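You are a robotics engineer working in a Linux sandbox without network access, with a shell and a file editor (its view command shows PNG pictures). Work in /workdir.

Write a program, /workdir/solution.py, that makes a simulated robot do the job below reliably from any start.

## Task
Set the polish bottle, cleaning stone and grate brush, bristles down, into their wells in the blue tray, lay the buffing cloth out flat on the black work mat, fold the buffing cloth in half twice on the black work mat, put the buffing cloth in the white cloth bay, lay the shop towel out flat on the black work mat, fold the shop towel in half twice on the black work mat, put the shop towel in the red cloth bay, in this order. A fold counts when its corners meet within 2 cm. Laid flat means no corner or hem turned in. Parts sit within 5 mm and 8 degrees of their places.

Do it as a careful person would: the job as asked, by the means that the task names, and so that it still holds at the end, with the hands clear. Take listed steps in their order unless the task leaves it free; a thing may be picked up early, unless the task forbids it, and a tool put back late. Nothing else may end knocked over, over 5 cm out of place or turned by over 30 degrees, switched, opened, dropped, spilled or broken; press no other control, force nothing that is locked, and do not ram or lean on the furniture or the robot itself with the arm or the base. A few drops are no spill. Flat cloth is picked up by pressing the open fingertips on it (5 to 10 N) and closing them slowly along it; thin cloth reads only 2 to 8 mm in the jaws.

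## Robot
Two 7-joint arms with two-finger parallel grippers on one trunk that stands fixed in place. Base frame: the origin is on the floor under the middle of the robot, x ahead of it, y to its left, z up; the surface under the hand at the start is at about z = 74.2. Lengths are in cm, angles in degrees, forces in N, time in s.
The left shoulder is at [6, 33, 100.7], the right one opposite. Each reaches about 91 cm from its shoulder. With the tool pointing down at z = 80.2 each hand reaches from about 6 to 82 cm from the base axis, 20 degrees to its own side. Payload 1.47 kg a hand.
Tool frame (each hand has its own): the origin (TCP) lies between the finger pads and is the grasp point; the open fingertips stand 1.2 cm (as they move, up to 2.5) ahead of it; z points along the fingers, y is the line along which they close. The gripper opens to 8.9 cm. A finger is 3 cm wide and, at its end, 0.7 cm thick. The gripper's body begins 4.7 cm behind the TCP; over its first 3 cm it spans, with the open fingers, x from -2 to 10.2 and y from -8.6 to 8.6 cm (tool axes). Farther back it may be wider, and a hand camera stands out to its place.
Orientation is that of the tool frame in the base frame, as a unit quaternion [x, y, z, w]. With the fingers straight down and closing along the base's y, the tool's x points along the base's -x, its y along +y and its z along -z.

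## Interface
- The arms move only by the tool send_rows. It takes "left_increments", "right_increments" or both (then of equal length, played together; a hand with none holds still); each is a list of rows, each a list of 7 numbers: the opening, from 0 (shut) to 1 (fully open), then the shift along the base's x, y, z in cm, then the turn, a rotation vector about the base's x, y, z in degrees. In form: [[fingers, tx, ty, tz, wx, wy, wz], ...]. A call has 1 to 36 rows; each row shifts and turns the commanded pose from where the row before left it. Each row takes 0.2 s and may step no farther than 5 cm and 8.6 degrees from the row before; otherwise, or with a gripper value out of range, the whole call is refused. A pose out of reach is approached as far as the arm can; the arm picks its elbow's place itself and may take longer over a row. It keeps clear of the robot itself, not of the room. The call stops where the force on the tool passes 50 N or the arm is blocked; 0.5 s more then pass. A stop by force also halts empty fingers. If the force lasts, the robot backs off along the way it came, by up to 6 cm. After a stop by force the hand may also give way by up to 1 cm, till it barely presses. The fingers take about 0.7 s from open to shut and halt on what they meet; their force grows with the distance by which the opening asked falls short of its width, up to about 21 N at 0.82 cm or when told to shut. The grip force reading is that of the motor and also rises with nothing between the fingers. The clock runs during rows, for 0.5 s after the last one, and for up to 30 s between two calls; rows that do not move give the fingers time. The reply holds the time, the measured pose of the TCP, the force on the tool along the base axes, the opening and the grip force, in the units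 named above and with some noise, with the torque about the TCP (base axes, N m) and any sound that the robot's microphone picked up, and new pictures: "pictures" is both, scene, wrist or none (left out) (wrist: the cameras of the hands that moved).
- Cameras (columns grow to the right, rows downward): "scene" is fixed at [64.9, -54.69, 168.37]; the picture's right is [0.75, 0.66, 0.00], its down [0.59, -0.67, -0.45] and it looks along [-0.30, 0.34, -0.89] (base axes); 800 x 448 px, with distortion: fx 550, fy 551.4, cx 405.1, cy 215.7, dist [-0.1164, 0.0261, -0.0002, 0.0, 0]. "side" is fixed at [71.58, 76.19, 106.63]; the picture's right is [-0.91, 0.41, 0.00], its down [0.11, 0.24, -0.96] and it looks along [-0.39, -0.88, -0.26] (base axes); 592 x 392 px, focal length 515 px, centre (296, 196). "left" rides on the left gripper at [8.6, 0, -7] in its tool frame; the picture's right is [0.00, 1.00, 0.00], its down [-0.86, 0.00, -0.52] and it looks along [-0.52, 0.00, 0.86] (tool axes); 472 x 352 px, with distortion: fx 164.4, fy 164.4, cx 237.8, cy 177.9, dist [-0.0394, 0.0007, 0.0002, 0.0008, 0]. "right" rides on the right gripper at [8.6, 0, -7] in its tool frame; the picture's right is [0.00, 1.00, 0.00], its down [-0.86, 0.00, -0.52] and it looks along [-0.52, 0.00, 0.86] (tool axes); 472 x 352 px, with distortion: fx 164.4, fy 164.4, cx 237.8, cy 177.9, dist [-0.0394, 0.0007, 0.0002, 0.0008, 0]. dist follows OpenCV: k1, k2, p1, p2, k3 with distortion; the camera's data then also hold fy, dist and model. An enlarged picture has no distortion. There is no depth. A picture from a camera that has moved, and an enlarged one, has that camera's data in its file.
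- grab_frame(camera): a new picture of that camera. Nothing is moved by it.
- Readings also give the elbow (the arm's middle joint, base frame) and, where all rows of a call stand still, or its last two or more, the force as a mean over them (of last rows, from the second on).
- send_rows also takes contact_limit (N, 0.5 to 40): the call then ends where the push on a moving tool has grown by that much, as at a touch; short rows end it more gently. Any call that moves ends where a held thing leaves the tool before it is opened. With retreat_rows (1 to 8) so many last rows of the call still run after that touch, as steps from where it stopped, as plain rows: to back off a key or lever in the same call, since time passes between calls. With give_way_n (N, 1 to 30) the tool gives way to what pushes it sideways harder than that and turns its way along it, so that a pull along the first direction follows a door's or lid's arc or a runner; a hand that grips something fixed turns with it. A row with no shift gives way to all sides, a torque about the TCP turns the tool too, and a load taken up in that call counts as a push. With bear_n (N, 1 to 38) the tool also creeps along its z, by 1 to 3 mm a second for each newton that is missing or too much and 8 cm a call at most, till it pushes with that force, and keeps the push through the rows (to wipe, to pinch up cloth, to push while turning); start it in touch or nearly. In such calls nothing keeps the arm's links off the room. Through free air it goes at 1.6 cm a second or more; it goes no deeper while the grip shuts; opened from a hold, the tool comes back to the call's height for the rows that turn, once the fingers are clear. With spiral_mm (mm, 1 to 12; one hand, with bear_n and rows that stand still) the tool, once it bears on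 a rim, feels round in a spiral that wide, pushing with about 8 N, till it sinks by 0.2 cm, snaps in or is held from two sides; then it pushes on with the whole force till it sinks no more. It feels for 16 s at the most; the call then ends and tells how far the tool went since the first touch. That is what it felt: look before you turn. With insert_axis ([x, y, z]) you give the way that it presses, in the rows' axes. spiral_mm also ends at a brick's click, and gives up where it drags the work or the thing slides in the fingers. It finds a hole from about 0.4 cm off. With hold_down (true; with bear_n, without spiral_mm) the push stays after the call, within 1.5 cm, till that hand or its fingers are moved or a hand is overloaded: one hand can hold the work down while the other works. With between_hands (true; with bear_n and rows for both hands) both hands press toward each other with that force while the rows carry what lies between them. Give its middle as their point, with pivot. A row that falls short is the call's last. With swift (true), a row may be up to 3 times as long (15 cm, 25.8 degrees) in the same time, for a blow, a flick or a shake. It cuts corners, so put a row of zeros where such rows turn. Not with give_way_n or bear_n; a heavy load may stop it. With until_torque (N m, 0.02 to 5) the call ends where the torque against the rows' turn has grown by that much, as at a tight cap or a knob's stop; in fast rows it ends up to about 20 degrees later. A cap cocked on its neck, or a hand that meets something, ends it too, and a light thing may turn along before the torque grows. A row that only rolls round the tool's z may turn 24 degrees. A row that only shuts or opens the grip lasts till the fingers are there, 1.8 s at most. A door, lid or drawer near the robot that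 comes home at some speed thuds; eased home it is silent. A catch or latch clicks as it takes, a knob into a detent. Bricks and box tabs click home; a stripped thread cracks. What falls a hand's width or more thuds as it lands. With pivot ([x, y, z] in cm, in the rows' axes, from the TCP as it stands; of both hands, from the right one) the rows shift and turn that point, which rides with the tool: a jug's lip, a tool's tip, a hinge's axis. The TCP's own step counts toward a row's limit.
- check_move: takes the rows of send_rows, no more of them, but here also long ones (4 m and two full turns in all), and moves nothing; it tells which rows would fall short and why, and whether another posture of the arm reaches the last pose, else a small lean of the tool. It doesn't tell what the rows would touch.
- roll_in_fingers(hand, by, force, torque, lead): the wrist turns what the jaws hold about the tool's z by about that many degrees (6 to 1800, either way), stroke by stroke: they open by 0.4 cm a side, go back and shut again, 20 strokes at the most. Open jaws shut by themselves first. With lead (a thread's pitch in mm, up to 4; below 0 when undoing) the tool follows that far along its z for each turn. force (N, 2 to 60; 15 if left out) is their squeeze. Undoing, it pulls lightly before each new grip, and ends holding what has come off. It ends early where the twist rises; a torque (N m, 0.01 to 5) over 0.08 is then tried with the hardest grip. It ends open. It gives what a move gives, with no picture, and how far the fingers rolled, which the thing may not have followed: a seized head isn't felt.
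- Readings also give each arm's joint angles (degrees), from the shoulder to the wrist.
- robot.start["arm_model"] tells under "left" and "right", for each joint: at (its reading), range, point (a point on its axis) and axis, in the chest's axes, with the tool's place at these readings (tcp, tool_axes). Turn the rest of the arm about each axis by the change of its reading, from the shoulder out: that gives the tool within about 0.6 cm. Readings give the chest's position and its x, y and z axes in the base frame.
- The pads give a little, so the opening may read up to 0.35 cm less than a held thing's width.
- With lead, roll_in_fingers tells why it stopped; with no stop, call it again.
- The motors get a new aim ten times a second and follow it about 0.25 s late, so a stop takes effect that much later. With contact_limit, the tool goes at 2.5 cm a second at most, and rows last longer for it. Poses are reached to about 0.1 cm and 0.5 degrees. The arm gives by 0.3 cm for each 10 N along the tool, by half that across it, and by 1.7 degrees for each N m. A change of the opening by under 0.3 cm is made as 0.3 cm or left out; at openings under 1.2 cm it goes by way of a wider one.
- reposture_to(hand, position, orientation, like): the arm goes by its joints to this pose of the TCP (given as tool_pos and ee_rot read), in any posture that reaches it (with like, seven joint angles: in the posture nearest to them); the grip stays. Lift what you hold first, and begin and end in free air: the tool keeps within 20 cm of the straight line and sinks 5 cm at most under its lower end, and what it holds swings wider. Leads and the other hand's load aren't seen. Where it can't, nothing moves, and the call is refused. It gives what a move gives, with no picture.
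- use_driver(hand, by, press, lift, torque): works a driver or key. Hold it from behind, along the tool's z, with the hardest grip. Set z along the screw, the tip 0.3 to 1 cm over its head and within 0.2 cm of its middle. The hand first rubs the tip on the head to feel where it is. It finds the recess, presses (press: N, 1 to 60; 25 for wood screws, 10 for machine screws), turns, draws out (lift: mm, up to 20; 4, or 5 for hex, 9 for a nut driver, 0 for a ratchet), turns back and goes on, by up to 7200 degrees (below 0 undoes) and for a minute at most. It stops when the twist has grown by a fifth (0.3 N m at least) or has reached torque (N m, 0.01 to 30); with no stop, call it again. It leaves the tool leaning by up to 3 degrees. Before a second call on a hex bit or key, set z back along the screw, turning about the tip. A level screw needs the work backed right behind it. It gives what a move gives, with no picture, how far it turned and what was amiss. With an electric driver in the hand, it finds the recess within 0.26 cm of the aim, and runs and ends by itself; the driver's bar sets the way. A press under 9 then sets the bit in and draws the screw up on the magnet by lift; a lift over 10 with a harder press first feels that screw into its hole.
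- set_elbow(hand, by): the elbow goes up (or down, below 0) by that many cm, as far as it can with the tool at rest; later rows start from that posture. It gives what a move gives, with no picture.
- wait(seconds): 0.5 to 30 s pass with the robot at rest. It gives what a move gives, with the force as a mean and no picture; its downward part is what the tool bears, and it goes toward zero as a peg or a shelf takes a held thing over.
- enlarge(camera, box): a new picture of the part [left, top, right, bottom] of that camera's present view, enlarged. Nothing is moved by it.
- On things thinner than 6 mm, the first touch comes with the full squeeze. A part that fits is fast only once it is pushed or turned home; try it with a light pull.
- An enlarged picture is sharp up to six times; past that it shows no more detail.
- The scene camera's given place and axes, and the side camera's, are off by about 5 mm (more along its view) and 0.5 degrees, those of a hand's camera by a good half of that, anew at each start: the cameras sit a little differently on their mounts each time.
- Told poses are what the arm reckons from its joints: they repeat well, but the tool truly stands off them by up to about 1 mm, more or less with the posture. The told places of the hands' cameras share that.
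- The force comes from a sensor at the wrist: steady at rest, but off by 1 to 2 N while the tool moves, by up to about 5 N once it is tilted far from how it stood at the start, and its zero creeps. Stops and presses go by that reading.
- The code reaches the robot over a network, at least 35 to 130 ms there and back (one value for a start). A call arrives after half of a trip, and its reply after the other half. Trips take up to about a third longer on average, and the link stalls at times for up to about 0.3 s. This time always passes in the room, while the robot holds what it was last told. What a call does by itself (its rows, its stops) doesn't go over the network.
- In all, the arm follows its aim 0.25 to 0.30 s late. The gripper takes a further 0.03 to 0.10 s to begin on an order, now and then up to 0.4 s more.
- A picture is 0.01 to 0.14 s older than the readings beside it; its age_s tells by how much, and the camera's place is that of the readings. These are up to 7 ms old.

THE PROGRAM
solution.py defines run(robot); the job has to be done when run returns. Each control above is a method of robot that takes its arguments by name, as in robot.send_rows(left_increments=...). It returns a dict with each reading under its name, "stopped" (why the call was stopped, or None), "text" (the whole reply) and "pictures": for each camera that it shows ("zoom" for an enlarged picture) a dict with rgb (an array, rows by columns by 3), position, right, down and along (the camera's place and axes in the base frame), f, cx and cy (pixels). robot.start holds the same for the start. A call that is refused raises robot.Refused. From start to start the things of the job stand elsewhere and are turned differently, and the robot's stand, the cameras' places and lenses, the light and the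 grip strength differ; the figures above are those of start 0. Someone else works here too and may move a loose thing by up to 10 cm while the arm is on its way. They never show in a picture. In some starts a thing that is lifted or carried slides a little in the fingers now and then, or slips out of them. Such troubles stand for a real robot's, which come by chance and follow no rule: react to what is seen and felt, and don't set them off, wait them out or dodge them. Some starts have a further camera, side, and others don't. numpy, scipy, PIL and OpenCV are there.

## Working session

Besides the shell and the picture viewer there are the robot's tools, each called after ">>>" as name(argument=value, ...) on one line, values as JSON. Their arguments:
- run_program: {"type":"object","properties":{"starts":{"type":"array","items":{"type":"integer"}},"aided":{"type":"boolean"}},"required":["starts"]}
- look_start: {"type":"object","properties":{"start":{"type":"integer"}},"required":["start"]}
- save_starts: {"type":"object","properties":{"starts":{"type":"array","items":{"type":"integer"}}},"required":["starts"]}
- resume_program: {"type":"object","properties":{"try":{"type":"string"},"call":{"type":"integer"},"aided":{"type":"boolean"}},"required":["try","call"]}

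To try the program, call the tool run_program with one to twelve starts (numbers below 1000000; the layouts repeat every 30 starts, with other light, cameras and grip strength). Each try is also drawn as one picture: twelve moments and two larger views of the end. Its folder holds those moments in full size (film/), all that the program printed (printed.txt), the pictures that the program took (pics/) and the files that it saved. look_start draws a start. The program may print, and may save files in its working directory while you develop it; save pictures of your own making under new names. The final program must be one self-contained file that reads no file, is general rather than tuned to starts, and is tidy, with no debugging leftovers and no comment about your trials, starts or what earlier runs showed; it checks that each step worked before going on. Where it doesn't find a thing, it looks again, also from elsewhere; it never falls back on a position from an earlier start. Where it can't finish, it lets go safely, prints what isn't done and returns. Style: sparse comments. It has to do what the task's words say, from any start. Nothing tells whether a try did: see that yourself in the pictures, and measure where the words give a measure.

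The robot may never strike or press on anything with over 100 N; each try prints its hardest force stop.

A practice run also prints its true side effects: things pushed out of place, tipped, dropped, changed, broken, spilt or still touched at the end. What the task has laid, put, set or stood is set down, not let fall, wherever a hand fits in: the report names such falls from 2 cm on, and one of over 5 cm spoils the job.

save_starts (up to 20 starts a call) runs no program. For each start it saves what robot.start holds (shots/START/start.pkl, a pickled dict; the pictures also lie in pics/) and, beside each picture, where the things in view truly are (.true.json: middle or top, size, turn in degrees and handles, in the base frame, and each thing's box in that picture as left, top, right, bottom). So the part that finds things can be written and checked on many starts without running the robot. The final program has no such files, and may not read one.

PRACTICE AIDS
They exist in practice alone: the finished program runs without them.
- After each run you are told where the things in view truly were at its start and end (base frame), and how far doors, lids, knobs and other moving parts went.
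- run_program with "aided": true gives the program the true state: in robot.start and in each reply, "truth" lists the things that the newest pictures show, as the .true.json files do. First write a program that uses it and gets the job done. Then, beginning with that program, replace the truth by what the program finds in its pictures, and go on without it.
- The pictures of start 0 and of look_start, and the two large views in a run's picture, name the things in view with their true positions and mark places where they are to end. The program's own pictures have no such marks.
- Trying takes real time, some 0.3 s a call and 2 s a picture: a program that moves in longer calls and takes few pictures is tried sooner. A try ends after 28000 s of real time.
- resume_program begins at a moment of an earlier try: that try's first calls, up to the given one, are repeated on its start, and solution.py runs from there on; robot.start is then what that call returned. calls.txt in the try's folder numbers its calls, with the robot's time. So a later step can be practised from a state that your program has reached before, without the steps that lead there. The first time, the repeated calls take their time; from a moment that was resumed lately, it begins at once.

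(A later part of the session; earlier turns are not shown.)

```bash
cd /workdir; grep -v "fit" runs/049_start9/log.txt | sed -n '/^insert (cleaning/,/rearrange/p' | cut -c1-250 | head -90; grep -h -A3 "^is_seated" runs/049_start{1,5,23}/log.txt | head -0; grep -h -B2 "> is_seated" runs/049_*/log.txt | grep fit | cut -c1-100 | paste - -; grep -A12 -B8 "left the tool" runs/049_start1/log.txt | cut -c1-200 | head -30
```

```text
insert (cleaning stone <[53.13 10.51 76.3 ] 8>)
   #34 t53.4 send  r [53.08 10.52 82.95] F[-0.4, 0.1, 0.3] op 5.28 gf 0.1 ey -18 j7 38 
   #35 t55.8 send {'contact_limit': 6} r [53.1  10.47 78.42] F[-0.3, 0.3, 0.1] op 5.28 gf 0.0 ey -18 j7 38 
   #36 t58.2 send  r [53.08 10.58 78.38] F[-0.2, 0.5, 0.4] op 3.07 gf 27.4 ey -17 j7 38 
   #37 t59.5 send  r [53.06 10.54 83.6 ] F[-0.1, 0.1, -0.2] op 3.07 gf 27.6 ey -18 j7 38 
   #38 t63.6 send  r [ 41.45 -17.56  81.47] F[-0.3, 0.5, -0.5] op 3.07 gf 27.2 ey -31 j7 24 
   #39 t64.4 send  r [ 41.42 -17.41  81.46] F[0.0, 0.4, -0.4] op 3.07 gf 27.2 ey -31 j7 24 
   #40 t66.1 send {'contact_limit': 3} r [ 41.46 -17.38  80.36] F[-0.5, -0.2, 0.9] op 3.07 gf 27.3 ey -30 j7 24 6 (right hand): the force on the tool changed by as much as 
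   #41 t73.5 send {'bear_n': 8, 'spiral_mm': 6} r [ 41.13 -17.34  78.69] F[0.0, 0.3, 0.9] op 3.07 gf 27.0 ey -30 j7 24 3 (right hand): it sank and bears again, or is held from two
PRINT cleaning stone: stopped in row 3 (right hand): it sank and bears again, or is held from two sides; the commanded pose is now the measured one
back_off ()
   #42 t74.3 send  l [ 40.    36.07 102.03] F[0.2, 0.2, 0.1] op 8.89 gf 0.0 ey 19 j7 153 
   #43 t75.1 send  l [ 40.    36.07 102.03] F[0.3, 0.3, 0.0] op 8.89 gf 0.1 ey 19 j7 153 
   #44 t76.0 send {'contact_limit': 3} r [ 41.14 -17.34  78.69] F[-0.8, -0.1, 1.2] op 3.07 gf 27.6 ey -30 j7 24 1 (right hand): the force on the tool changed by as much as 
   #45 t77.6 send  r [ 41.14 -17.34  78.7 ] F[-0.5, 0.2, 0.3] op 4.29 gf 0.1 ey -30 j7 24 
   #46 t78.6 send  r [ 41.09 -17.37  83.65] F[-0.4, 0.4, -0.2] op 4.29 gf 0.0 ey -32 j7 24 
   #47 t79.8 send  r [ 41.14 -17.34  97.02] F[-0.7, 0.4, 0.2] op 4.29 gf 0.0 ey -34 j7 23 
   #48 t81.0 send  r [ 41.13 -17.35  97.01] F[-0.4, 0.5, 0.1] op 8.84 gf 0.0 ey -34 j7 23 
   #49 look right
      true [41.3, -17.4, 76.5] yaw 90.0 tilt 0
locate (cleaning stone ())
candidates (cleaning stone () [ 19.47 -42.09] [81.47 37.91])
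 -> candidates ((0.60 <[ 41.12 -17.25  76.3 ] 0> upright) (0.21 <[ 40.53 -16.75  75.75] -1> side) (0.11 <[ 41.04 -17.13  77.75] -26> end) (0.10 <[33.31 14.86 75.75] 0> side) (0.10 <[31.91 13.45 75.75] 90> side))
approach (cleaning stone <[ 41.12 -17.25  76.3 ] 0> upright)
   #50 t83.9 send  r [ 41.13 -17.21  91.03] F[-0.2, -0.1, -0.2] op 8.84 gf 0.0 ey -33 j7 23 
   #51 look right
      true [41.3, -17.4, 76.5] yaw 90.0 tilt 0
   #52 t84.9 send  r [ 41.09 -17.35  83.37] F[-0.4, 0.2, 0.8] op 8.84 gf 0.1 ey -32 j7 24 
   #53 look right
      true [41.3, -17.4, 76.5] yaw 90.0 tilt 0
 -> approach (right <[ 40.97 -17.33  76.3 ] -0>)
 -> locate (right <[ 40.97 -17.33  76.3 ] -0> upright)
insert (cleaning stone <[ 40.97 -17.33  76.3 ] -0>)
   #54 t86.0 send  r [ 41.03 -17.38  82.9 ] F[-0.4, 0.5, 0.1] op 5.33 gf 0.0 ey -31 j7 24 
   #55 t88.4 send {'contact_limit': 6} r [ 40.94 -17.25  78.47] F[0.0, 0.2, 0.2] op 5.33 gf 0.1 ey -30 j7 25 
   #56 t90.8 send  r [ 40.98 -17.32  78.69] F[-0.6, -3.0, 7.7] op 3.12 gf 26.6 ey -30 j7 25 
   #57 t92.0 send  r [ 40.94 -17.3   83.33] F[-0.1, 0.1, -0.3] op 3.12 gf 26.3 ey -32 j7 25 
   #58 t94.8 send  r [ 41.39 -17.52  81.42] F[-0.3, 0.4, -0.3] op 3.12 gf 25.9 ey -31 j7 24 
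   #59 t95.5 send  r [ 41.44 -17.39  81.51] F[-0.1, 0.1, -0.3] op 3.12 gf 26.6 ey -31 j7 24 
   #60 t97.2 send {'contact_limit': 3} r [ 41.47 -17.44  80.5 ] F[-0.6, -0.2, 1.0] op 3.12 gf 26.5 ey -31 j7 24 5 (right hand): the force on the tool changed by as much as 
   #61 t111.5 send {'bear_n': 8, 'spiral_mm': 6} r [ 41.05 -17.87  78.72] F[-0.6, 0.2, 0.8] op 3.07 gf 26.7 ey -30 j7 23 3 (right hand): it sank and bears again, or is held from two
PRINT cleaning stone: stopped in row 3 (right hand): it sank and bears again, or is held from two sides; the commanded pose is now the measured one
back_off ()
   #62 t112.3 send  l [ 40.    36.07 102.03] F[-0.1, 0.6, 0.2] op 8.89 gf 0.0 ey 19 j7 153 
   #63 t113.1 send  l [ 40.    36.07 102.03] F[-0.1, 0.8, 0.2] op 8.89 gf 0.0 ey 19 j7 153 
   #64 t114.0 send {'contact_limit': 3} r [ 41.1  -17.84  78.72] F[-0.2, 0.3, -0.1] op 3.07 gf 26.1 ey -30 j7 23 1 (right hand): the force on the tool changed by as much as 
   #65 t115.6 send  r [ 41.1  -17.85  78.72] F[-0.3, 0.4, 0.0] op 4.29 gf 0.0 ey -30 j7 23 
   #66 t116.6 send  r [ 41.12 -17.85  83.71] F[-0.5, 0.4, 0.1] op 4.29 gf 0.0 ey -32 j7 22 
   #67 t117.8 send  r [ 41.12 -17.91  96.95] F[0.3, -0.5, -0.1] op 4.29 gf 0.0 ey -34 j7 22 
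   #68 t119.0 send  r [ 41.13 -17.85  97.02] F[0.2, -0.1, 0.2] op 8.89 gf 0.1 ey -34 j7 22 
   #69 look right
      true [41.4, -17.8, 76.5] yaw 90.0 tilt 0
locate (cleaning stone ())
candidates (cleaning stone () [ 19.47 -42.09] [81.47 37.91])
 -> candidates ((0.58 <[ 41.25 -17.78  76.3 ] 1> upright) (0.15 <[ 41.26 -17.03  75.75] 1> side) (0.12 <[ 42.71 -17.89  77.75] 77> end) (0.12 <[ 41.16 -17.64  77.75] 52> end) (0.11 <[31.88 13.36 75.75] 90> side))
approach (cleaning stone <[ 41.25 -17.78  76.3 ] 1> upright)
   #70 t122.3 send  r [ 41.27 -17.76  90.94] F[-0.2, 0.0, 0.1] op 8.89 gf 0.1 ey -33 j7 22 
   #71 look right
      true [41.4, -17.8, 76.5] yaw 90.0 tilt 0
   #72 t123.3 send  r [ 41.16 -17.81  83.44] F[-0.3, 0.4, 0.1] op 8.89 gf 0.1 ey -32 j7 23 
   #73 look right
      true [41.4, -17.8, 76.5] yaw 90.0 tilt 0
 -> approach (right <[ 40.9  -17.85  76.3 ] -1>)
 -> locate (right <[ 40.9  -17.85  76.3 ] -1> upright)
insert (cleaning stone <[ 40.9  -17.85  76.3 ] -1>)
   #74 t124.4 send  r [ 40.95 -17.83  82.93] F[-0.4, 0.4, 0.1] op 5.33 gf 0.1 ey -31 j7 24 
   #75 t126.8 send {'contact_limit': 6} r [ 40.86 -17.78  78.44] F[-0.4, 0.6, 0.5] op 5.33 gf 0.1 ey -30 j7 26 
   #76 t129.1 send  r [ 40.92 -17.87  78.71] F[-0.4, -0.6, 7.2] op 3.12 gf 27.4 ey -30 j7 25 
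   #77 t130.3 send  r [ 40.83 -17.88  83.29] F[0.0, 0.4, -0.7] op 3.12 gf 27.1 ey -32 j7 24 
   #78 t133.3 send  r [ 41.47 -17.47  81.44] F[0.1, 0.1, -0.2] op 3.12 gf 27.0 ey -31 j7 23 
   #79 t134.1 send  r [ 41.42 -17.48  81.4 ] F[-0.2, 0.2, 0.0] op 3.12 gf 26.8 ey -31 j7 24 
   #80 t135.7 send {'contact_limit': 3} r [ 41.43 -17.47  80.54] F[-0.7, 0.1, 0.8] op 3.07 gf 26.5 ey -31 j7 25 5 (right hand): the force on the tool changed by as much as 
   #81 t152.9 send {'bear_n': 8, 'spiral_mm': 6} r [ 41.45 -18.41  80.23] F[2.1, 9.1, 6.4] op 3.07 gf 26.8 ey -31 j7 21 
   #82 t155.2 send  r [40.93 -4.   83.02] F[-0.6, 0.3, -0.8] op 3.07 gf 27.2 ey -28 j7 41 
PRINT cleaning stone: the part did not sink into its well
back_off ()
   #83 t156.0 send  l [ 40.01  36.07 102.03] F[0.1, 0.5, 0.3] op 8.89 gf 0.1 ey 19 j7 153 
   #84 t157.0 send  l [ 40.    36.07 102.03] F[0.1, 0.5, 0.2] op 8.89 gf 0.0 ey 19 j7 153 
   #85 t158.3 send {'contact_limit': 3} r [41.01 -4.01 82.36] F[-0.5, -0.3, 1.2] op 3.07 gf 27.1 ey -27 j7 41 1 (right hand): the force on the tool changed by as much as 
   #86 t159.9 send  r [41.01 -4.01 82.36] F[-0.3, 0.1, 0.3] op 4.29 gf 0.0 ey -27 j7 41 
   #87 t160.8 send  r [40.99 -4.   87.36] F[-0.5, 0.6, -0.1] op 4.29 gf 0.1 ey -29 j7 39 
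   #88 t162.0 send  r [40.94 -4.02 96.95] F[-0.9, -0.1, -0.1] op 4.29 gf 0.1 ey -30 j7 38 
   #89 t163.2 send  r [40.97 -4.   96.96] F[0.2, 0.1, 0.1] op 8.84 gf 0.1 ey -30 j7 37 
   #90 look right
      true [41.3, -7.9, 75.7] yaw -9.0 tilt 90
locate (cleaning stone ())
candidates (cleaning stone () [ 19.47 -42.09] [81.47 37.91])
 -> candidates ((0.53 <[41.18 -7.91 75.75] 6> side) (0.23 <[41.66 -7.32 76.3 ] 6> upright) (0.15 <[43.23 -7.29 77.75] -88> end) (0.12 <[41.54 -7.44 77.75] 95> end) (0.12 <[ 34.1 -10.   76.3] -0> upright))
approach (cleaning stone <[41.18 -7.91 75.75] 6> side)
   #91 t165.8 send  r [41.22 -7.94 91.06] F[-0.4, -0.1, 0.2] op 8.84 gf 0.2 ey -31 j7 29 
 -> fit (<[ 40.56 -32.1   76.35] -0> 0.50)	 -> fit (<[ 27.68 -22.49  80.35] -6> 0.78)
 -> fit (<[ 40.56 -32.16  76.35] -0> 0.48)	 -> fit (<[ 36.44 -22.43  76.5 ] 0> 0.81)
 -> fit (<[ 40.77 -32.16  76.35] -0> 0.19)	 -> fit (<[ 50.14 -22.53  76.3 ] -1> 0.91)
 -> fit (<[ 50.53 -32.14  76.35] -0> 0.54)	 -> fit (<[ 37.76 -22.47  80.35] 2> 0.79)
 -> fit (<[ 50.53 -32.1   76.35] -0> 0.42)	 -> fit (<[ 46.5  -22.47  76.5 ] 1> 0.84)
 -> fit (<[ 50.78 -32.01  76.35] -0> 0.15)	 -> fit (<[ 60.03 -22.52  76.3 ] 0> 0.87)
 -> fit (<[ 40.55 -37.22  76.35] -0> 0.46)	 -> fit (<[ 27.81 -27.57  80.35] 1> 0.77)
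 -> fit (<[ 40.52 -37.19  76.35] -0> 0.40)	 -> fit (<[ 36.53 -27.67  76.5 ] 0> 0.74)
 -> fit (<[ 40.56 -36.92  76.35] -0> 0.21)	 -> fit (<[ 50.06 -27.74  76.3 ] -1> 0.88)
 -> fit (<[ 45.45 -27.08  76.35] -0> 0.49)	 -> fit (<[ 32.75 -17.5   80.35] 2> 0.79)
 -> fit (<[52.59 -4.19 76.1 ] 82> 0.76)
 -> approach (right <[52.59 -4.19 76.1 ] 82>)
 -> locate (right <[52.59 -4.19 76.1 ] 82> upright)
insert (grate brush <[52.59 -4.19 76.1 ] 82>)
   #46 t77.8 send  r [52.58 -4.2  82.55] F[-0.1, -0.1, 0.2] op 5.07 gf 0.0 ey -24 j7 -50 
   #47 t80.1 send {'contact_limit': 6} r [52.58 -4.18 78.39] F[-0.2, 0.0, 0.1] op 5.07 gf 0.1 ey -23 j7 -50 
   #48 t82.5 send  r [52.57 -4.19 78.4 ] F[-0.4, 0.2, -0.1] op 2.89 gf 23.9 ey -23 j7 -51 
   #49 t83.5 send  r [52.6  -4.2  81.65] F[-0.2, 0.1, -0.6] op 2.89 gf 24.6 ey -24 j7 -51 
   #50 t87.1 send  r [ 50.03 -19.42  81.86] F[0.1, -0.1, 0.1] op 0.0 gf 20.2 ey -28 j7 14 15 (right hand): the held thing left the tool; the commanded
PRINT grate brush: stopped in row 15 (right hand): the held thing left the tool; the commanded pose is now the measured one
back_off ()
   #51 t87.9 send  l [ 40.03  36.02 102.03] F[0.1, -0.1, 0.0] op 8.89 gf 0.0 ey 42 j7 -170 
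   #52 t88.7 send  l [ 40.03  36.02 102.03] F[0.1, -0.3, -0.1] op 8.89 gf 0.0 ey 42 j7 -170 
   #53 t90.2 send  r [ 50.01 -19.4   97.  ] F[-0.4, -0.2, -0.3] op 0.0 gf 20.3 ey -32 j7 18 
   #54 t91.6 send  r [ 50.04 -19.39  97.04] F[-0.5, -0.2, 0.0] op 8.85 gf 0.1 ey -32 j7 18 
   #55 look right
      true [49.9, -14.0, 76.1] yaw 90.0 tilt 0
locate (grate brush ())
candidates (grate brush () [ 14.71 -47.22] [76.71 32.78])
 -> fit (<[ 49.94 -13.98  76.1 ] -1> 0.85)
 -> fit (<[ 51.54 -14.    76.1 ] -1> 0.75)
 -> fit (<[40.31 18.76 76.1 ] 91> 0.08)
```

```bash
cd /workdir && ls && ls src dev && wc -l src/*.py && cat src/p0_head.py src/p1_vision.py
```

```text
dev
pics
runs
shots
solution.py
src
start0
view
dev:
dbg.py
e1.py
e10.py
e11.py
e12.py
e13.py
e14.py
e15.py
e16.py
e17.py
e18.py
e19.py
e2.py
e20.py
e21.py
e22.py
e23.py
e24.py
e25.py
e26.py
e27.py
e28.py
e29.py
e3.py
e4.py
e5.py
e6.py
e7.py
e8.py
e9.py
geo.py
last.sh
lib0.py
lib1.py
mk.sh
mont.py
mt.py
ov.py
pk.py
r1.py
show.sh
summ.py
summ2.py
t1.py
t2.py
t3.py
t4.py
t5.py
vt.py
zm.sh

src:
p0_head.py
p1_vision.py
p2_things.py
p3_body.py
p4_parts.py
   42 src/p0_head.py
  259 src/p1_vision.py
   45 src/p2_things.py
  149 src/p3_body.py
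  229 src/p4_parts.py
  724 total
"""Packs the grill care kit: three parts into their wells, two cloths folded twice into their bays."""
import cv2
import numpy as np
from scipy.spatial.transform import Rotation

HANDS = ('left', 'right')
TABLE, MAT, STRIP, WELL_FLOOR, TRAY_TOP = 74.0, 74.2, 76.35, 74.4, 77.0
UP = np.array([0., 0., 1.])


class Trouble(Exception):
    """A step could not be done."""


def vec(*v):
    return np.hstack(v).astype(float)


def norm(v):
    return float(np.linalg.norm(v))


def unit(v):
    return np.asarray(v, float) / max(norm(v), 1e-9)


def bearing(v):
    return float(np.degrees(np.arctan2(v[1], v[0])))


def toward(angle):
    return vec(np.cos(np.radians(angle)), np.sin(np.radians(angle)))


def turn(*rotvec):
    return Rotation.from_rotvec(vec(*rotvec), degrees=True).as_matrix()


def wrap(angle, period=360):
    return (angle + period / 2) % period - period / 2


# ---------------------------------------------------------------- pictures

class Mount:
    """What is learnt about one camera: its offset from the told place, and its colour cast."""

    def __init__(self):
        self.offset = np.zeros(6)
        self.white = None


class View:
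    def __init__(self, picture, mount, opening=None):
        self.mount, self.opening = mount, opening
        self.told_axes = np.array([picture[k] for k in ('right', 'down', 'along')], float)
        self.told_place = vec(picture['position'])
        self.focal = vec(picture['f'], picture.get('fy') or picture['f'])
        self.centre = vec(picture['cx'], picture['cy']) - .5
        self.dist = picture.get('dist')
        self.rgb = cv2.GaussianBlur(np.asarray(picture['rgb'], np.float32)[..., :3], (0, 0), .6) + 4
        if mount.white is None:
            mount.white = self.neutral()
        self.rgb /= mount.white

    @property
    def place(self):
        return self.told_place + self.mount.offset[:3] @ self.told_axes

    @property
    def axes(self):
        return turn(self.mount.offset[3:]) @ self.told_axes

    def neutral(self):
        """The cast of the grey table and the black mat, which fill most of the work area."""
        rgb, seen = self.plan(Grid((25, -45), (70, 45), 1), TABLE)
        tint = np.log(rgb[seen] / rgb[seen][:, 1:2])
        mode = vec(.1, 0, -.1)
        for radius in (.4, .25, .15, .1, .1):
            near = np.linalg.norm(tint - mode, axis=1) < radius
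            mode = np.median(tint[near], axis=0) if near.any() else mode
        return np.exp(mode).astype(np.float32)

    def project(self, points):
        """Pixels of these points, and whether they are in view and clear of the own hand."""
        q = (np.asarray(points, float) - self.place) @ self.axes.T
        depth = np.maximum(q[..., 2], 1e-3)
        x, y = np.clip(q[..., 0] / depth, -2, 2), np.clip(q[..., 1] / depth, -2, 2)
        seen = q[..., 2] > 1
        if self.opening is not None:
            gap = (self.opening / 2 - .2) / 13
            seen &= (y < .08 + .08 * (self.opening / 8.9) ** 3) | ((np.abs(x) < gap) & (y < .6))
        if self.dist is not None:
            k1, k2, p1, p2, k3 = self.dist
            r2 = x * x + y * y
            k = 1 + r2 * (k1 + r2 * (k2 + r2 * k3))
            x, y = x * k + 2 * p1 * x * y + p2 * (r2 + 2 * x * x), y * k + p1 * (r2 + 2 * y * y) + 2 * p2 * x * y
        uv = np.stack([x, y], -1) * self.focal + self.centre
        seen &= ((uv > 1) & (uv < vec(self.rgb.shape[1::-1]) - 2)).all(-1)
        return uv, seen

    def sample(self, uv):
        return cv2.remap(self.rgb, uv.astype(np.float32), None, cv2.INTER_LINEAR, borderMode=cv2.BORDER_REPLICATE)

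    def plan(self, grid, z):
        """The picture as seen from straight above, true for things at height z."""
        uv, seen = self.project(np.dstack([grid.xy, np.full(grid.shape, z)]))
        return self.sample(uv), seen


class Grid:
    """Cells over the table; rows run along x, columns along y."""

    def __init__(self, low, high, cell):
        self.low, self.cell = vec(low), cell
        self.xy = np.dstack(np.meshgrid(*(np.arange(a, b, cell) for a, b in zip(low, high)), indexing='ij'))
        self.shape = self.xy.shape[:2]


def ramp(v, a, b):
    return np.clip((v - a) / (b - a), 0, 1)


def colour(name, rgb):
    """How surely each pixel has that colour, from 0 to 1, whatever its brightness."""
    red, blue = np.log(rgb[..., 0] / rgb[..., 1]), np.log(rgb[..., 2] / rgb[..., 1])
    if name == 'red':
        return ramp(red, .5, .7)
    if name == 'blue':
        return ramp(blue - red, .3, .5)
    if name == 'tan':
        return ramp(red, .06, .12) * ramp(red, .5, .4) * ramp(blue, -.15, -.25) * ramp(blue, -.85, -.7)
    if name == 'yellow':
        return ramp(blue, -.45, -.75) * ramp(red, -.1, 0)
    if name == 'green':
        return ramp(red, -.12, -.28) * ramp(blue, .12, 0)
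    return ramp(np.hypot(red, blue), .25, .12)


# ---------------------------------------------------------------- rigid things

def rectangle(length, width, centre=(0, 0)):
    return np.array([[1, 1], [-1, 1], [-1, -1], [1, -1]]) * vec(length, width) / 2 + centre


def circle(radius, centre=(0, 0), sides=16):
    return np.array([toward(a) for a in np.arange(sides) * 360 / sides]) * radius + centre


def layers(*rings):
    return np.vstack([np.c_[ring, np.full(len(ring), z)] for ring, z in rings])


class Pose:
    def __init__(self, place, axes):
        self.place, self.axes = vec(place), np.asarray(axes, float)

    def apply(self, points):
        return points @ self.axes.T + self.place

    def moved(self, step):
        return Pose(self.place + step[:3], turn(step[3:]) @ self.axes)


class Model:
    """A thing as convex solids, seen by their silhouettes, and as flat rings that are dark inside."""

    def __init__(self, solids=(), rings=(), creases=(), spacing=.35):
        self.solids, self.rings, self.creases, self.spacing = solids, rings, creases, spacing

    def outline(self, view, pose):
        """Points on the visible edges, their outward directions in the picture, and whether the outside is brighter."""
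        loops = [(ring, 1, None) for ring in self.rings] + [(ring, 0, None) for ring in self.creases]
        hulls = []
        for solid in self.solids:
            uv = view.project(pose.apply(solid))[0].astype(np.float32)
            order = cv2.convexHull(uv, returnPoints=False)[:, 0]
            loops.append((solid[order], 0, list(hulls)))
            hulls.append(uv[order])
        out = []
        for loop, sign, covers in loops:
            loop = np.vstack([loop, loop[:1]])
            along = np.r_[0, np.cumsum(np.linalg.norm(np.diff(loop, axis=0), axis=1))]
            marks = np.arange(self.spacing / 2, along[-1], self.spacing)
            points, ahead = (np.stack([np.interp(marks + d, along, c) for c in loop.T], 1) for d in (0, .02))
            uv, seen = view.project(pose.apply(points))
            normal = (view.project(pose.apply(ahead))[0] - uv)[:, ::-1] * (1, -1)
            normal /= np.maximum(np.linalg.norm(normal, axis=1, keepdims=True), 1e-9)
            normal *= np.sign(((uv - uv.mean(0)) * normal).sum())
            for cover in covers or ():
                seen &= np.array([cv2.pointPolygonTest(cover, tuple(p), True) < -1 for p in uv.tolist()])
            out.append((points[seen], normal[seen], np.full(seen.sum(), sign), len(seen)))
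        points, normals, signs, counts = zip(*out)
        return np.vstack(points), np.vstack(normals), np.hstack(signs), sum(counts)


def find_edges(view, uv, normals, signs, reach):
    """Offsets, in pixels along the normals, to the nearest clear edges, and how clear they are."""
    steps = np.arange(-np.ceil(2 * reach) - 2, np.ceil(2 * reach) + 3) / 2
    lines = uv[:, None] + steps[None, :, None] * normals[:, None]
    profile = sum(view.sample(lines + k * normals[:, None, ::-1] * (1, -1)) for k in (-1.5, 0, 1.5))
    level = cv2.blur(profile.mean(-1), (13, 1))[:, 1:-1]
    slope = (profile[:, 2:] - profile[:, :-2]) / level[..., None]
    steps = steps[1:-1]
    signs = signs[:, None]
    strength = np.where(signs == 0, np.sqrt((slope ** 2).mean(-1)), np.maximum(signs * slope.mean(-1), 0))
    before, here, after = strength[:, :-2], strength[:, 1:-1], strength[:, 2:]
    merit = np.tanh(here / .08) * np.exp(-.7 * (steps[1:-1] / reach) ** 2) * ((here >= before) & (here > after))
    rows, best = np.arange(len(uv)), merit.argmax(1)
    a, b, c = before[rows, best], here[rows, best], after[rows, best]
    offsets = steps[1:-1][best] + np.clip((a - c) / np.minimum(2 * (a - 2 * b + c), -1e-9), -.5, .5) / 2
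    return offsets, np.tanh((b / .035) ** 2) * (merit[rows, best] > 0)


ON_TABLE = vec(3, 3, .001, .001, .001, 30)
HELD_STILL = np.full(6, .001)
MOUNT_PLAY = vec(.3, .3, .3, .3, .3, .3)


def fit(views, model, pose, freedom=ON_TABLE, reaches=(.7, .4, .25, .15), mount=None):
    """Draws a pose, and a camera's offset if its mount is given, onto the edges; also tells the share of edges met."""
    spread = vec(freedom, MOUNT_PLAY if mount else [])
    state = vec(np.zeros(6), mount.offset if mount else [])

    def pixels(view, points, state):
        if mount:
            mount.offset = state[6:]
        return view.project(pose.moved(state[:6]).apply(points))[0]

    met = 0
    for reach in reaches:
        slopes, gaps, weights, scales, wanted = [], [], [], [], 0
        for view in views:
            points, normals, signs, count = model.outline(view, pose.moved(state[:6]))
            if len(points) < .3 * count:
                continue
            wanted += max(len(points), .7 * count)
            scale = max(reach * view.focal[0] / norm(pose.place - view.place), 1.5)
            uv = pixels(view, points, state)
            gap, weight = find_edges(view, uv, normals, signs, scale)
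            slopes.append(np.stack([((pixels(view, points, state + d) - uv) * normals).sum(1) / .01
                                    for d in np.eye(len(state)) * .01], 1))
            pixels(view, points, state)
            gaps.append(gap), weights.append(weight), scales.append(np.full(len(gap), scale / 2))
        if not wanted:
            return pose, 0
        slopes, gaps, weights, scales = np.vstack(slopes), np.hstack(gaps), np.hstack(weights), np.hstack(scales)
        step = np.zeros(len(state))
        for _ in range(5):
            w = weights / (1 + ((gaps - slopes @ step) / scales) ** 2) ** 2
            step = np.linalg.solve(slopes.T * w @ slopes + np.diag(spread ** -2.), slopes.T @ (w * gaps) - state / spread ** 2)
        state = state + step
        met = (weights * np.exp(-((gaps - slopes @ step) / scales) ** 2 / 2)).sum() / wanted
        if mount:
            mount.offset = state[6:]
    return pose.moved(state[:6]), float(met)


def search(views, grid, z, rings, patches, angles, count=3):
    """The likeliest places and turns of a flat figure at height z: rings show as edges, patches by their colour."""
    plans = [view.plan(grid, z) for view in views]
    share = np.array([seen for _, seen in plans], np.float32)
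    share /= np.maximum(share.sum(0), 1)
    edges, tints = np.zeros((18,) + grid.shape, np.float32), {name: 0 for _, name in patches}
    for (rgb, _), weight in zip(plans, share):
        dx, dy = np.gradient(cv2.GaussianBlur(np.log(rgb), (0, 0), .8) / grid.cell, axis=(0, 1))
        power = (dx ** 2 + dy ** 2).mean(-1) + 1e-6
        clear = np.tanh(power / .012)
        crest = clear * weight * power / cv2.dilate(power, np.ones((3, 3)))
        for k, (c, s) in enumerate(map(toward, np.arange(18) * 10.)):
            edges[k] += crest * (((dx * c + dy * s) ** 2).mean(-1) / power) ** 3
        for name in tints:
            tints[name] += weight * colour(name, rgb) * (1 - clear if name == 'grey' else 1)
    half = int(max(np.abs(shape).max() * 1.2 for shape in list(rings) + [p for p, _ in patches]) / grid.cell) + 3

    def mean_over(image, shape, filled):
        kernel = np.zeros((2 * half + 1,) * 2, np.uint8)
        corners = np.round((shape[:, ::-1] / grid.cell + half) * 16).astype(np.int32)
        if filled:
            cv2.fillPoly(kernel, [corners], 255, cv2.LINE_AA, 4)
        else:
            cv2.polylines(kernel, [corners], False, 255, 1, cv2.LINE_AA, 4)
        return cv2.filter2D(image, -1, kernel / np.float32(kernel.sum()), borderType=cv2.BORDER_CONSTANT)

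    best, best_angle = np.full(grid.shape, -np.inf), np.zeros(grid.shape)
    for angle in angles:
        spin = turn(0, 0, angle)[:2, :2].T
        sides = [np.array([a, b]) for ring in rings for a, b in zip(ring @ spin, np.roll(ring @ spin, 1, 0))]
        score = np.mean([np.log(mean_over(edges[round(bearing(s[1] - s[0]) / 10 + 9) % 18], s, False) + .05) for s in sides], 0)
        for shape, name in patches:
            score += np.log(mean_over(tints[name], shape @ spin, True) + .05)
        best_angle[score > best] = angle
        best = np.maximum(best, score)
    found = []
    for _ in range(count):
        at = np.unravel_index(best.argmax(), grid.shape)
        found.append((grid.xy[at], best_angle[at], float(np.exp(best[at]))))
        best[np.linalg.norm(grid.xy - grid.xy[at], axis=-1) < 2] = -np.inf
    return found
```

```bash
cd /workdir && cat src/p2_things.py src/p3_body.py
```

```text
class Part:
    """A part's own frame lies in its middle, x along its length, z up when it stands as it should."""

    def __init__(self, name, size, well, model, tint, grip_height):
        self.name, self.size, self.well, self.model = name, vec(size), vec(well), model
        self.tint, self.grip_height = tint, grip_height

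    def resting(self, xy, angle, lie, floor=MAT):
        axes = turn(0, 0, angle) @ turn(LIES[lie])
        return Pose(vec(xy, floor + np.abs(axes[2]) @ self.size / 2), axes)


LIES = {'upright': (0, 0, 0), 'side': (90, 0, 0), 'end': (0, 90, 0), 'back': (180, 0, 0)}
BOTTLE = Part('polish bottle', (3.8, 3.8, 11.9), (-12.78, 9.58), Model([
    layers((circle(1.15), 4.25), (circle(1.15), 5.95)),
    layers((circle(1.75), -5.95), (circle(1.9), -5.7), (circle(1.9), 2.7), (circle(1.7), 3.5), (circle(1.1), 4.2))]), 'grey', 7.3)
STONE = Part('cleaning stone', (7.1, 3.1, 4.2), (-4.08, 9.58), Model([
    layers((rectangle(7.05, 3.05), -2.1), (rectangle(7.05, 3.05), 2.1))]), 'grey', 4.2)
BRUSH = Part('grate brush', (14.1, 2.9, 3.8), (9.42, 9.58), Model([
    layers((rectangle(14.1, 2.2), -.3), (rectangle(14.1, 2.9), .1), (rectangle(14.1, 2.9), 1.5), (rectangle(14.1, 2.2), 1.9))]), 'tan', 4.2)
PARTS = (BOTTLE, STONE, BRUSH)
WELL_RIMS = [circle(1.97, BOTTLE.well, 24), rectangle(7.27, 3.3, STONE.well), rectangle(14.3, 3.1, BRUSH.well)]
WELLS = Model(rings=[layers((rim, 0)) for rim in WELL_RIMS])
MAT_RIM = rectangle(36, 33.6)
WORK_MAT = Model(rings=[layers((MAT_RIM, 0))], spacing=1)
WHITE_BAY, RED_BAY, BAY_SIZE = vec(-9, -3.2), vec(9, -3.2), vec(17.6, 18)


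def figures(part):
    """For each way a part can lie: its height above the floor, edges and colours as seen from above, and the turns to try."""
    half, whole = np.arange(0, 180, 7.5), np.arange(0, 360, 7.5)
    if part is BOTTLE:
        cap = rectangle(1.3, 1.6, (5.1, 0))
        return {'upright': (11.9, [circle(1.15, sides=6)], [(circle(.8), 'blue')], [0]),
                'end': (2.2, [rectangle(9.6, 3.9, (-1.15, 0))], [(cap, 'blue'), (rectangle(1, 1.6, (3.1, 0)), 'white')], whole)}
    if part is STONE:
        return {lie: (z, [rectangle(a, b)], [(rectangle(a - 1.4, b - 1.4), 'grey')], half)
                for lie, (a, b, z) in {'upright': (7.1, 3.1, 4.2), 'side': (7.1, 4.2, 3.1), 'end': (4.2, 3.1, 7.1)}.items()}
    block = rectangle(14.1, 2.2, (0, -.8))
    return {'upright': (3.6, [rectangle(14.1, 2.9)], [(rectangle(13, 2), 'tan')], half),
            'side': (2.6, [block], [(rectangle(13, 1.4, (0, -.8)), 'tan')], whole),
            'back': (2, [rectangle(14.1, 2.9)], [(rectangle(13, 2.9), 'tan')], half),
            'end': (14.1, [rectangle(2.2, 2.9, (.8, 0))], [(rectangle(1.6, 2.2, (.8, 0)), 'tan')], whole)}


# ---------------------------------------------------------------- the arms

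SHOULDER = {'left': vec(6, 33), 'right': vec(6, -33)}
SIDE = {'left': 1, 'right': -1}
FULL_WIDTH = 8.9
FINGERS_DOWN = np.diag([-1., 1., -1.])


def tool_axes(yaw, lean=(0, 0)):
    """Yaw 0 has the camera toward the robot; lean is the level vector, in degrees, along which the fingers point."""
    return turn(lean[1], -lean[0], 0) @ turn(0, 0, yaw) @ FINGERS_DOWN


def finger_reach(width):
    """How far the fingertips stand ahead of the TCP."""
    return np.sqrt(5.4 ** 2 - (max(width - 1.9, 0) / 2) ** 2) - 2.88


def spare_reach(hand, place):
    """How much farther the upright tool could go from its shoulder."""
    return np.sqrt(72.3 ** 2 - max(place[2] - 77, 0) ** 2) - norm(place[:2] - SHOULDER[hand])


def reaching_lean(hand, place):
    return unit(place[:2] - SHOULDER[hand]) * np.clip((1 - spare_reach(hand, place)) / .38, 0, 35)


def wrist_yaw(hand, place, yaw, period=360, near=None):
    """The yaw, among those that differ by the period, that the wrist reaches best."""
    middle = bearing(place[:2] - SHOULDER[hand]) + SIDE[hand] * 172
    options = [yaw + k * period for k in range(-12, 13)]
    allowed = [a for a in options if abs(a - middle) < 168] or [min(options, key=lambda a: abs(a - middle))]
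    return min(allowed, key=lambda a: abs(a - (middle if near is None else near)))


class Body:
    def __init__(self, robot):
        self.robot, self.now = robot, robot.start
        self.width = {h: self.opening(h) if self.opening(h) > 5 else 0 for h in HANDS}
        self.mounts = {h: Mount() for h in HANDS}

    def place(self, hand):
        return vec(self.now[hand + '_tool_pos'])

    def axes(self, hand):
        return Rotation.from_quat(self.now[hand + '_ee_rot']).as_matrix()

    def opening(self, hand):
        return self.now[hand + '_opening']

    def force(self, hand):
        return vec(self.now[hand + '_ft_force'])

    def lean(self, hand):
        z = self.axes(hand)[:, 2]
        return unit(z[:2]) * np.degrees(np.arctan2(norm(z[:2]), -z[2]))

    def yaw(self, hand):
        lean = self.lean(hand)
        yaw = bearing(-turn(-lean[1], lean[0], 0) @ self.axes(hand)[:, 0])
        wound = bearing(self.place(hand)[:2] - SHOULDER[hand]) + SIDE[hand] * (171 + self.now[hand + '_joint angles'][6])
        return wound + wrap(yaw - wound)

    def call(self, control, **arguments):
        try:
            self.now = getattr(self.robot, control)(**arguments)
        except self.robot.Refused as refusal:
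            raise Trouble(f'{control} was refused: {refusal}')
        return self.now

    def look(self, hand):
        picture = self.robot.grab_frame(camera=hand)['pictures'][hand]
        return View(picture, self.mounts[hand], self.opening(hand))

    def plan(self, paths, step, spin):
        """Rows for each hand's stations, which may give: to, by, z, yaw, lean, width and the least number of rows."""
        at = {h: dict(to=self.place(h), yaw=self.yaw(h), lean=self.lean(h), width=self.width[h]) for h in paths}
        rows = {h: [] for h in paths}
        for index in range(max(map(len, paths.values()))):
            goal, count = {}, 1
            for h, path in paths.items():
                station = path[index] if index < len(path) else {}
                g = goal[h] = {key: station.get(key, value) for key, value in at[h].items()}
                g['to'], g['lean'] = vec(g['to']) + station.get('by', 0), vec(g['lean'])
                g['to'][2] = station.get('z', g['to'][2])
                swing = abs(g['yaw'] - at[h]['yaw']) + norm(g['lean'] - at[h]['lean'])
                count = max(count, station.get('rows', 1), int(np.ceil(max(norm(g['to'] - at[h]['to']) / step, swing / spin) - .02)))
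            for h, g in goal.items():
                poses = [{key: value + (g[key] - value) * k / count for key, value in at[h].items()} for k in range(count + 1)]
                for a, b in zip(poses, poses[1:]):
                    twist = Rotation.from_matrix(tool_axes(b['yaw'], b['lean']) @ tool_axes(a['yaw'], a['lean']).T)
                    rows[h].append(vec(np.clip(b['width'] / FULL_WIDTH, 0, 1), b['to'] - a['to'], twist.as_rotvec(degrees=True)).tolist())
            at = goal
        return rows, at

    def move(self, paths, step=4.5, spin=8.2, may_empty=False, **options):
        """Moves the hands together; tells whether a touch ended it, and raises Trouble for any other early end."""
        rows, goal = self.plan(paths, step, spin)
        for first in range(0, max(map(len, rows.values())), 36):
            self.call('send_rows', **{h + '_increments': r[first:first + 36] for h, r in rows.items()}, **options)
            self.width.update({h: r[first:first + 36][-1][0] * FULL_WIDTH for h, r in rows.items()})
            stop = self.now['stopped']
            if stop and 'as much as was asked' in stop:
                return True
            if stop and may_empty and 'left the tool' in stop:
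                return False
            if stop:
                raise Trouble(stop)
        free = slice(2) if 'bear_n' in options else slice(3)
        if 'spiral_mm' not in options and any(norm((self.place(h) - g['to'])[free]) > 1.2 for h, g in goal.items()):
            raise Trouble('a hand fell short of its place')
        return False

    def go(self, hand, *stations, **options):
        return self.move({hand: stations}, **options)

    def can(self, paths):
        rows = self.plan(paths, 60, 45)[0]
        try:
            return 'every row is in reach' in self.robot.check_move(**{h + '_increments': r for h, r in rows.items()})['text']
        except self.robot.Refused:
            return False

    def raise_elbow(self, hand):
        """Keeps the elbow over the line from shoulder to hand, clear of the walls."""
        along = unit(self.place(hand)[:2] - SHOULDER[hand])
        outward = SIDE[hand] * vec(-along[1], along[0])
        if (vec(self.now[hand + '_elbow'])[:2] - SHOULDER[hand]) @ outward > 4:
            try:
                self.call('set_elbow', hand=hand, by=15)
            except Trouble:
                pass

    def fly(self, goals, height=92):
        """Takes empty hands, over everything on the table, to their goals: a place and a yaw each."""
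        paths = {}
        for h, (place, yaw) in goals.items():
            here, there = self.place(h), vec(place[:2], max(place[2], height))
            rise = vec(here[:2], max(here[2], height))
            paths[h] = [dict(to=rise, lean=reaching_lean(h, rise)), dict(to=there, yaw=yaw, lean=reaching_lean(h, there))]
            if place[2] < height:
                paths[h].append(dict(to=place, lean=reaching_lean(h, place)))
        if all(self.place(h)[2] > height - .5 for h in goals):
            paths = {h: path[1:] for h, path in paths.items()}
        self.move(paths)
        for h in goals:
            self.raise_elbow(h)
```

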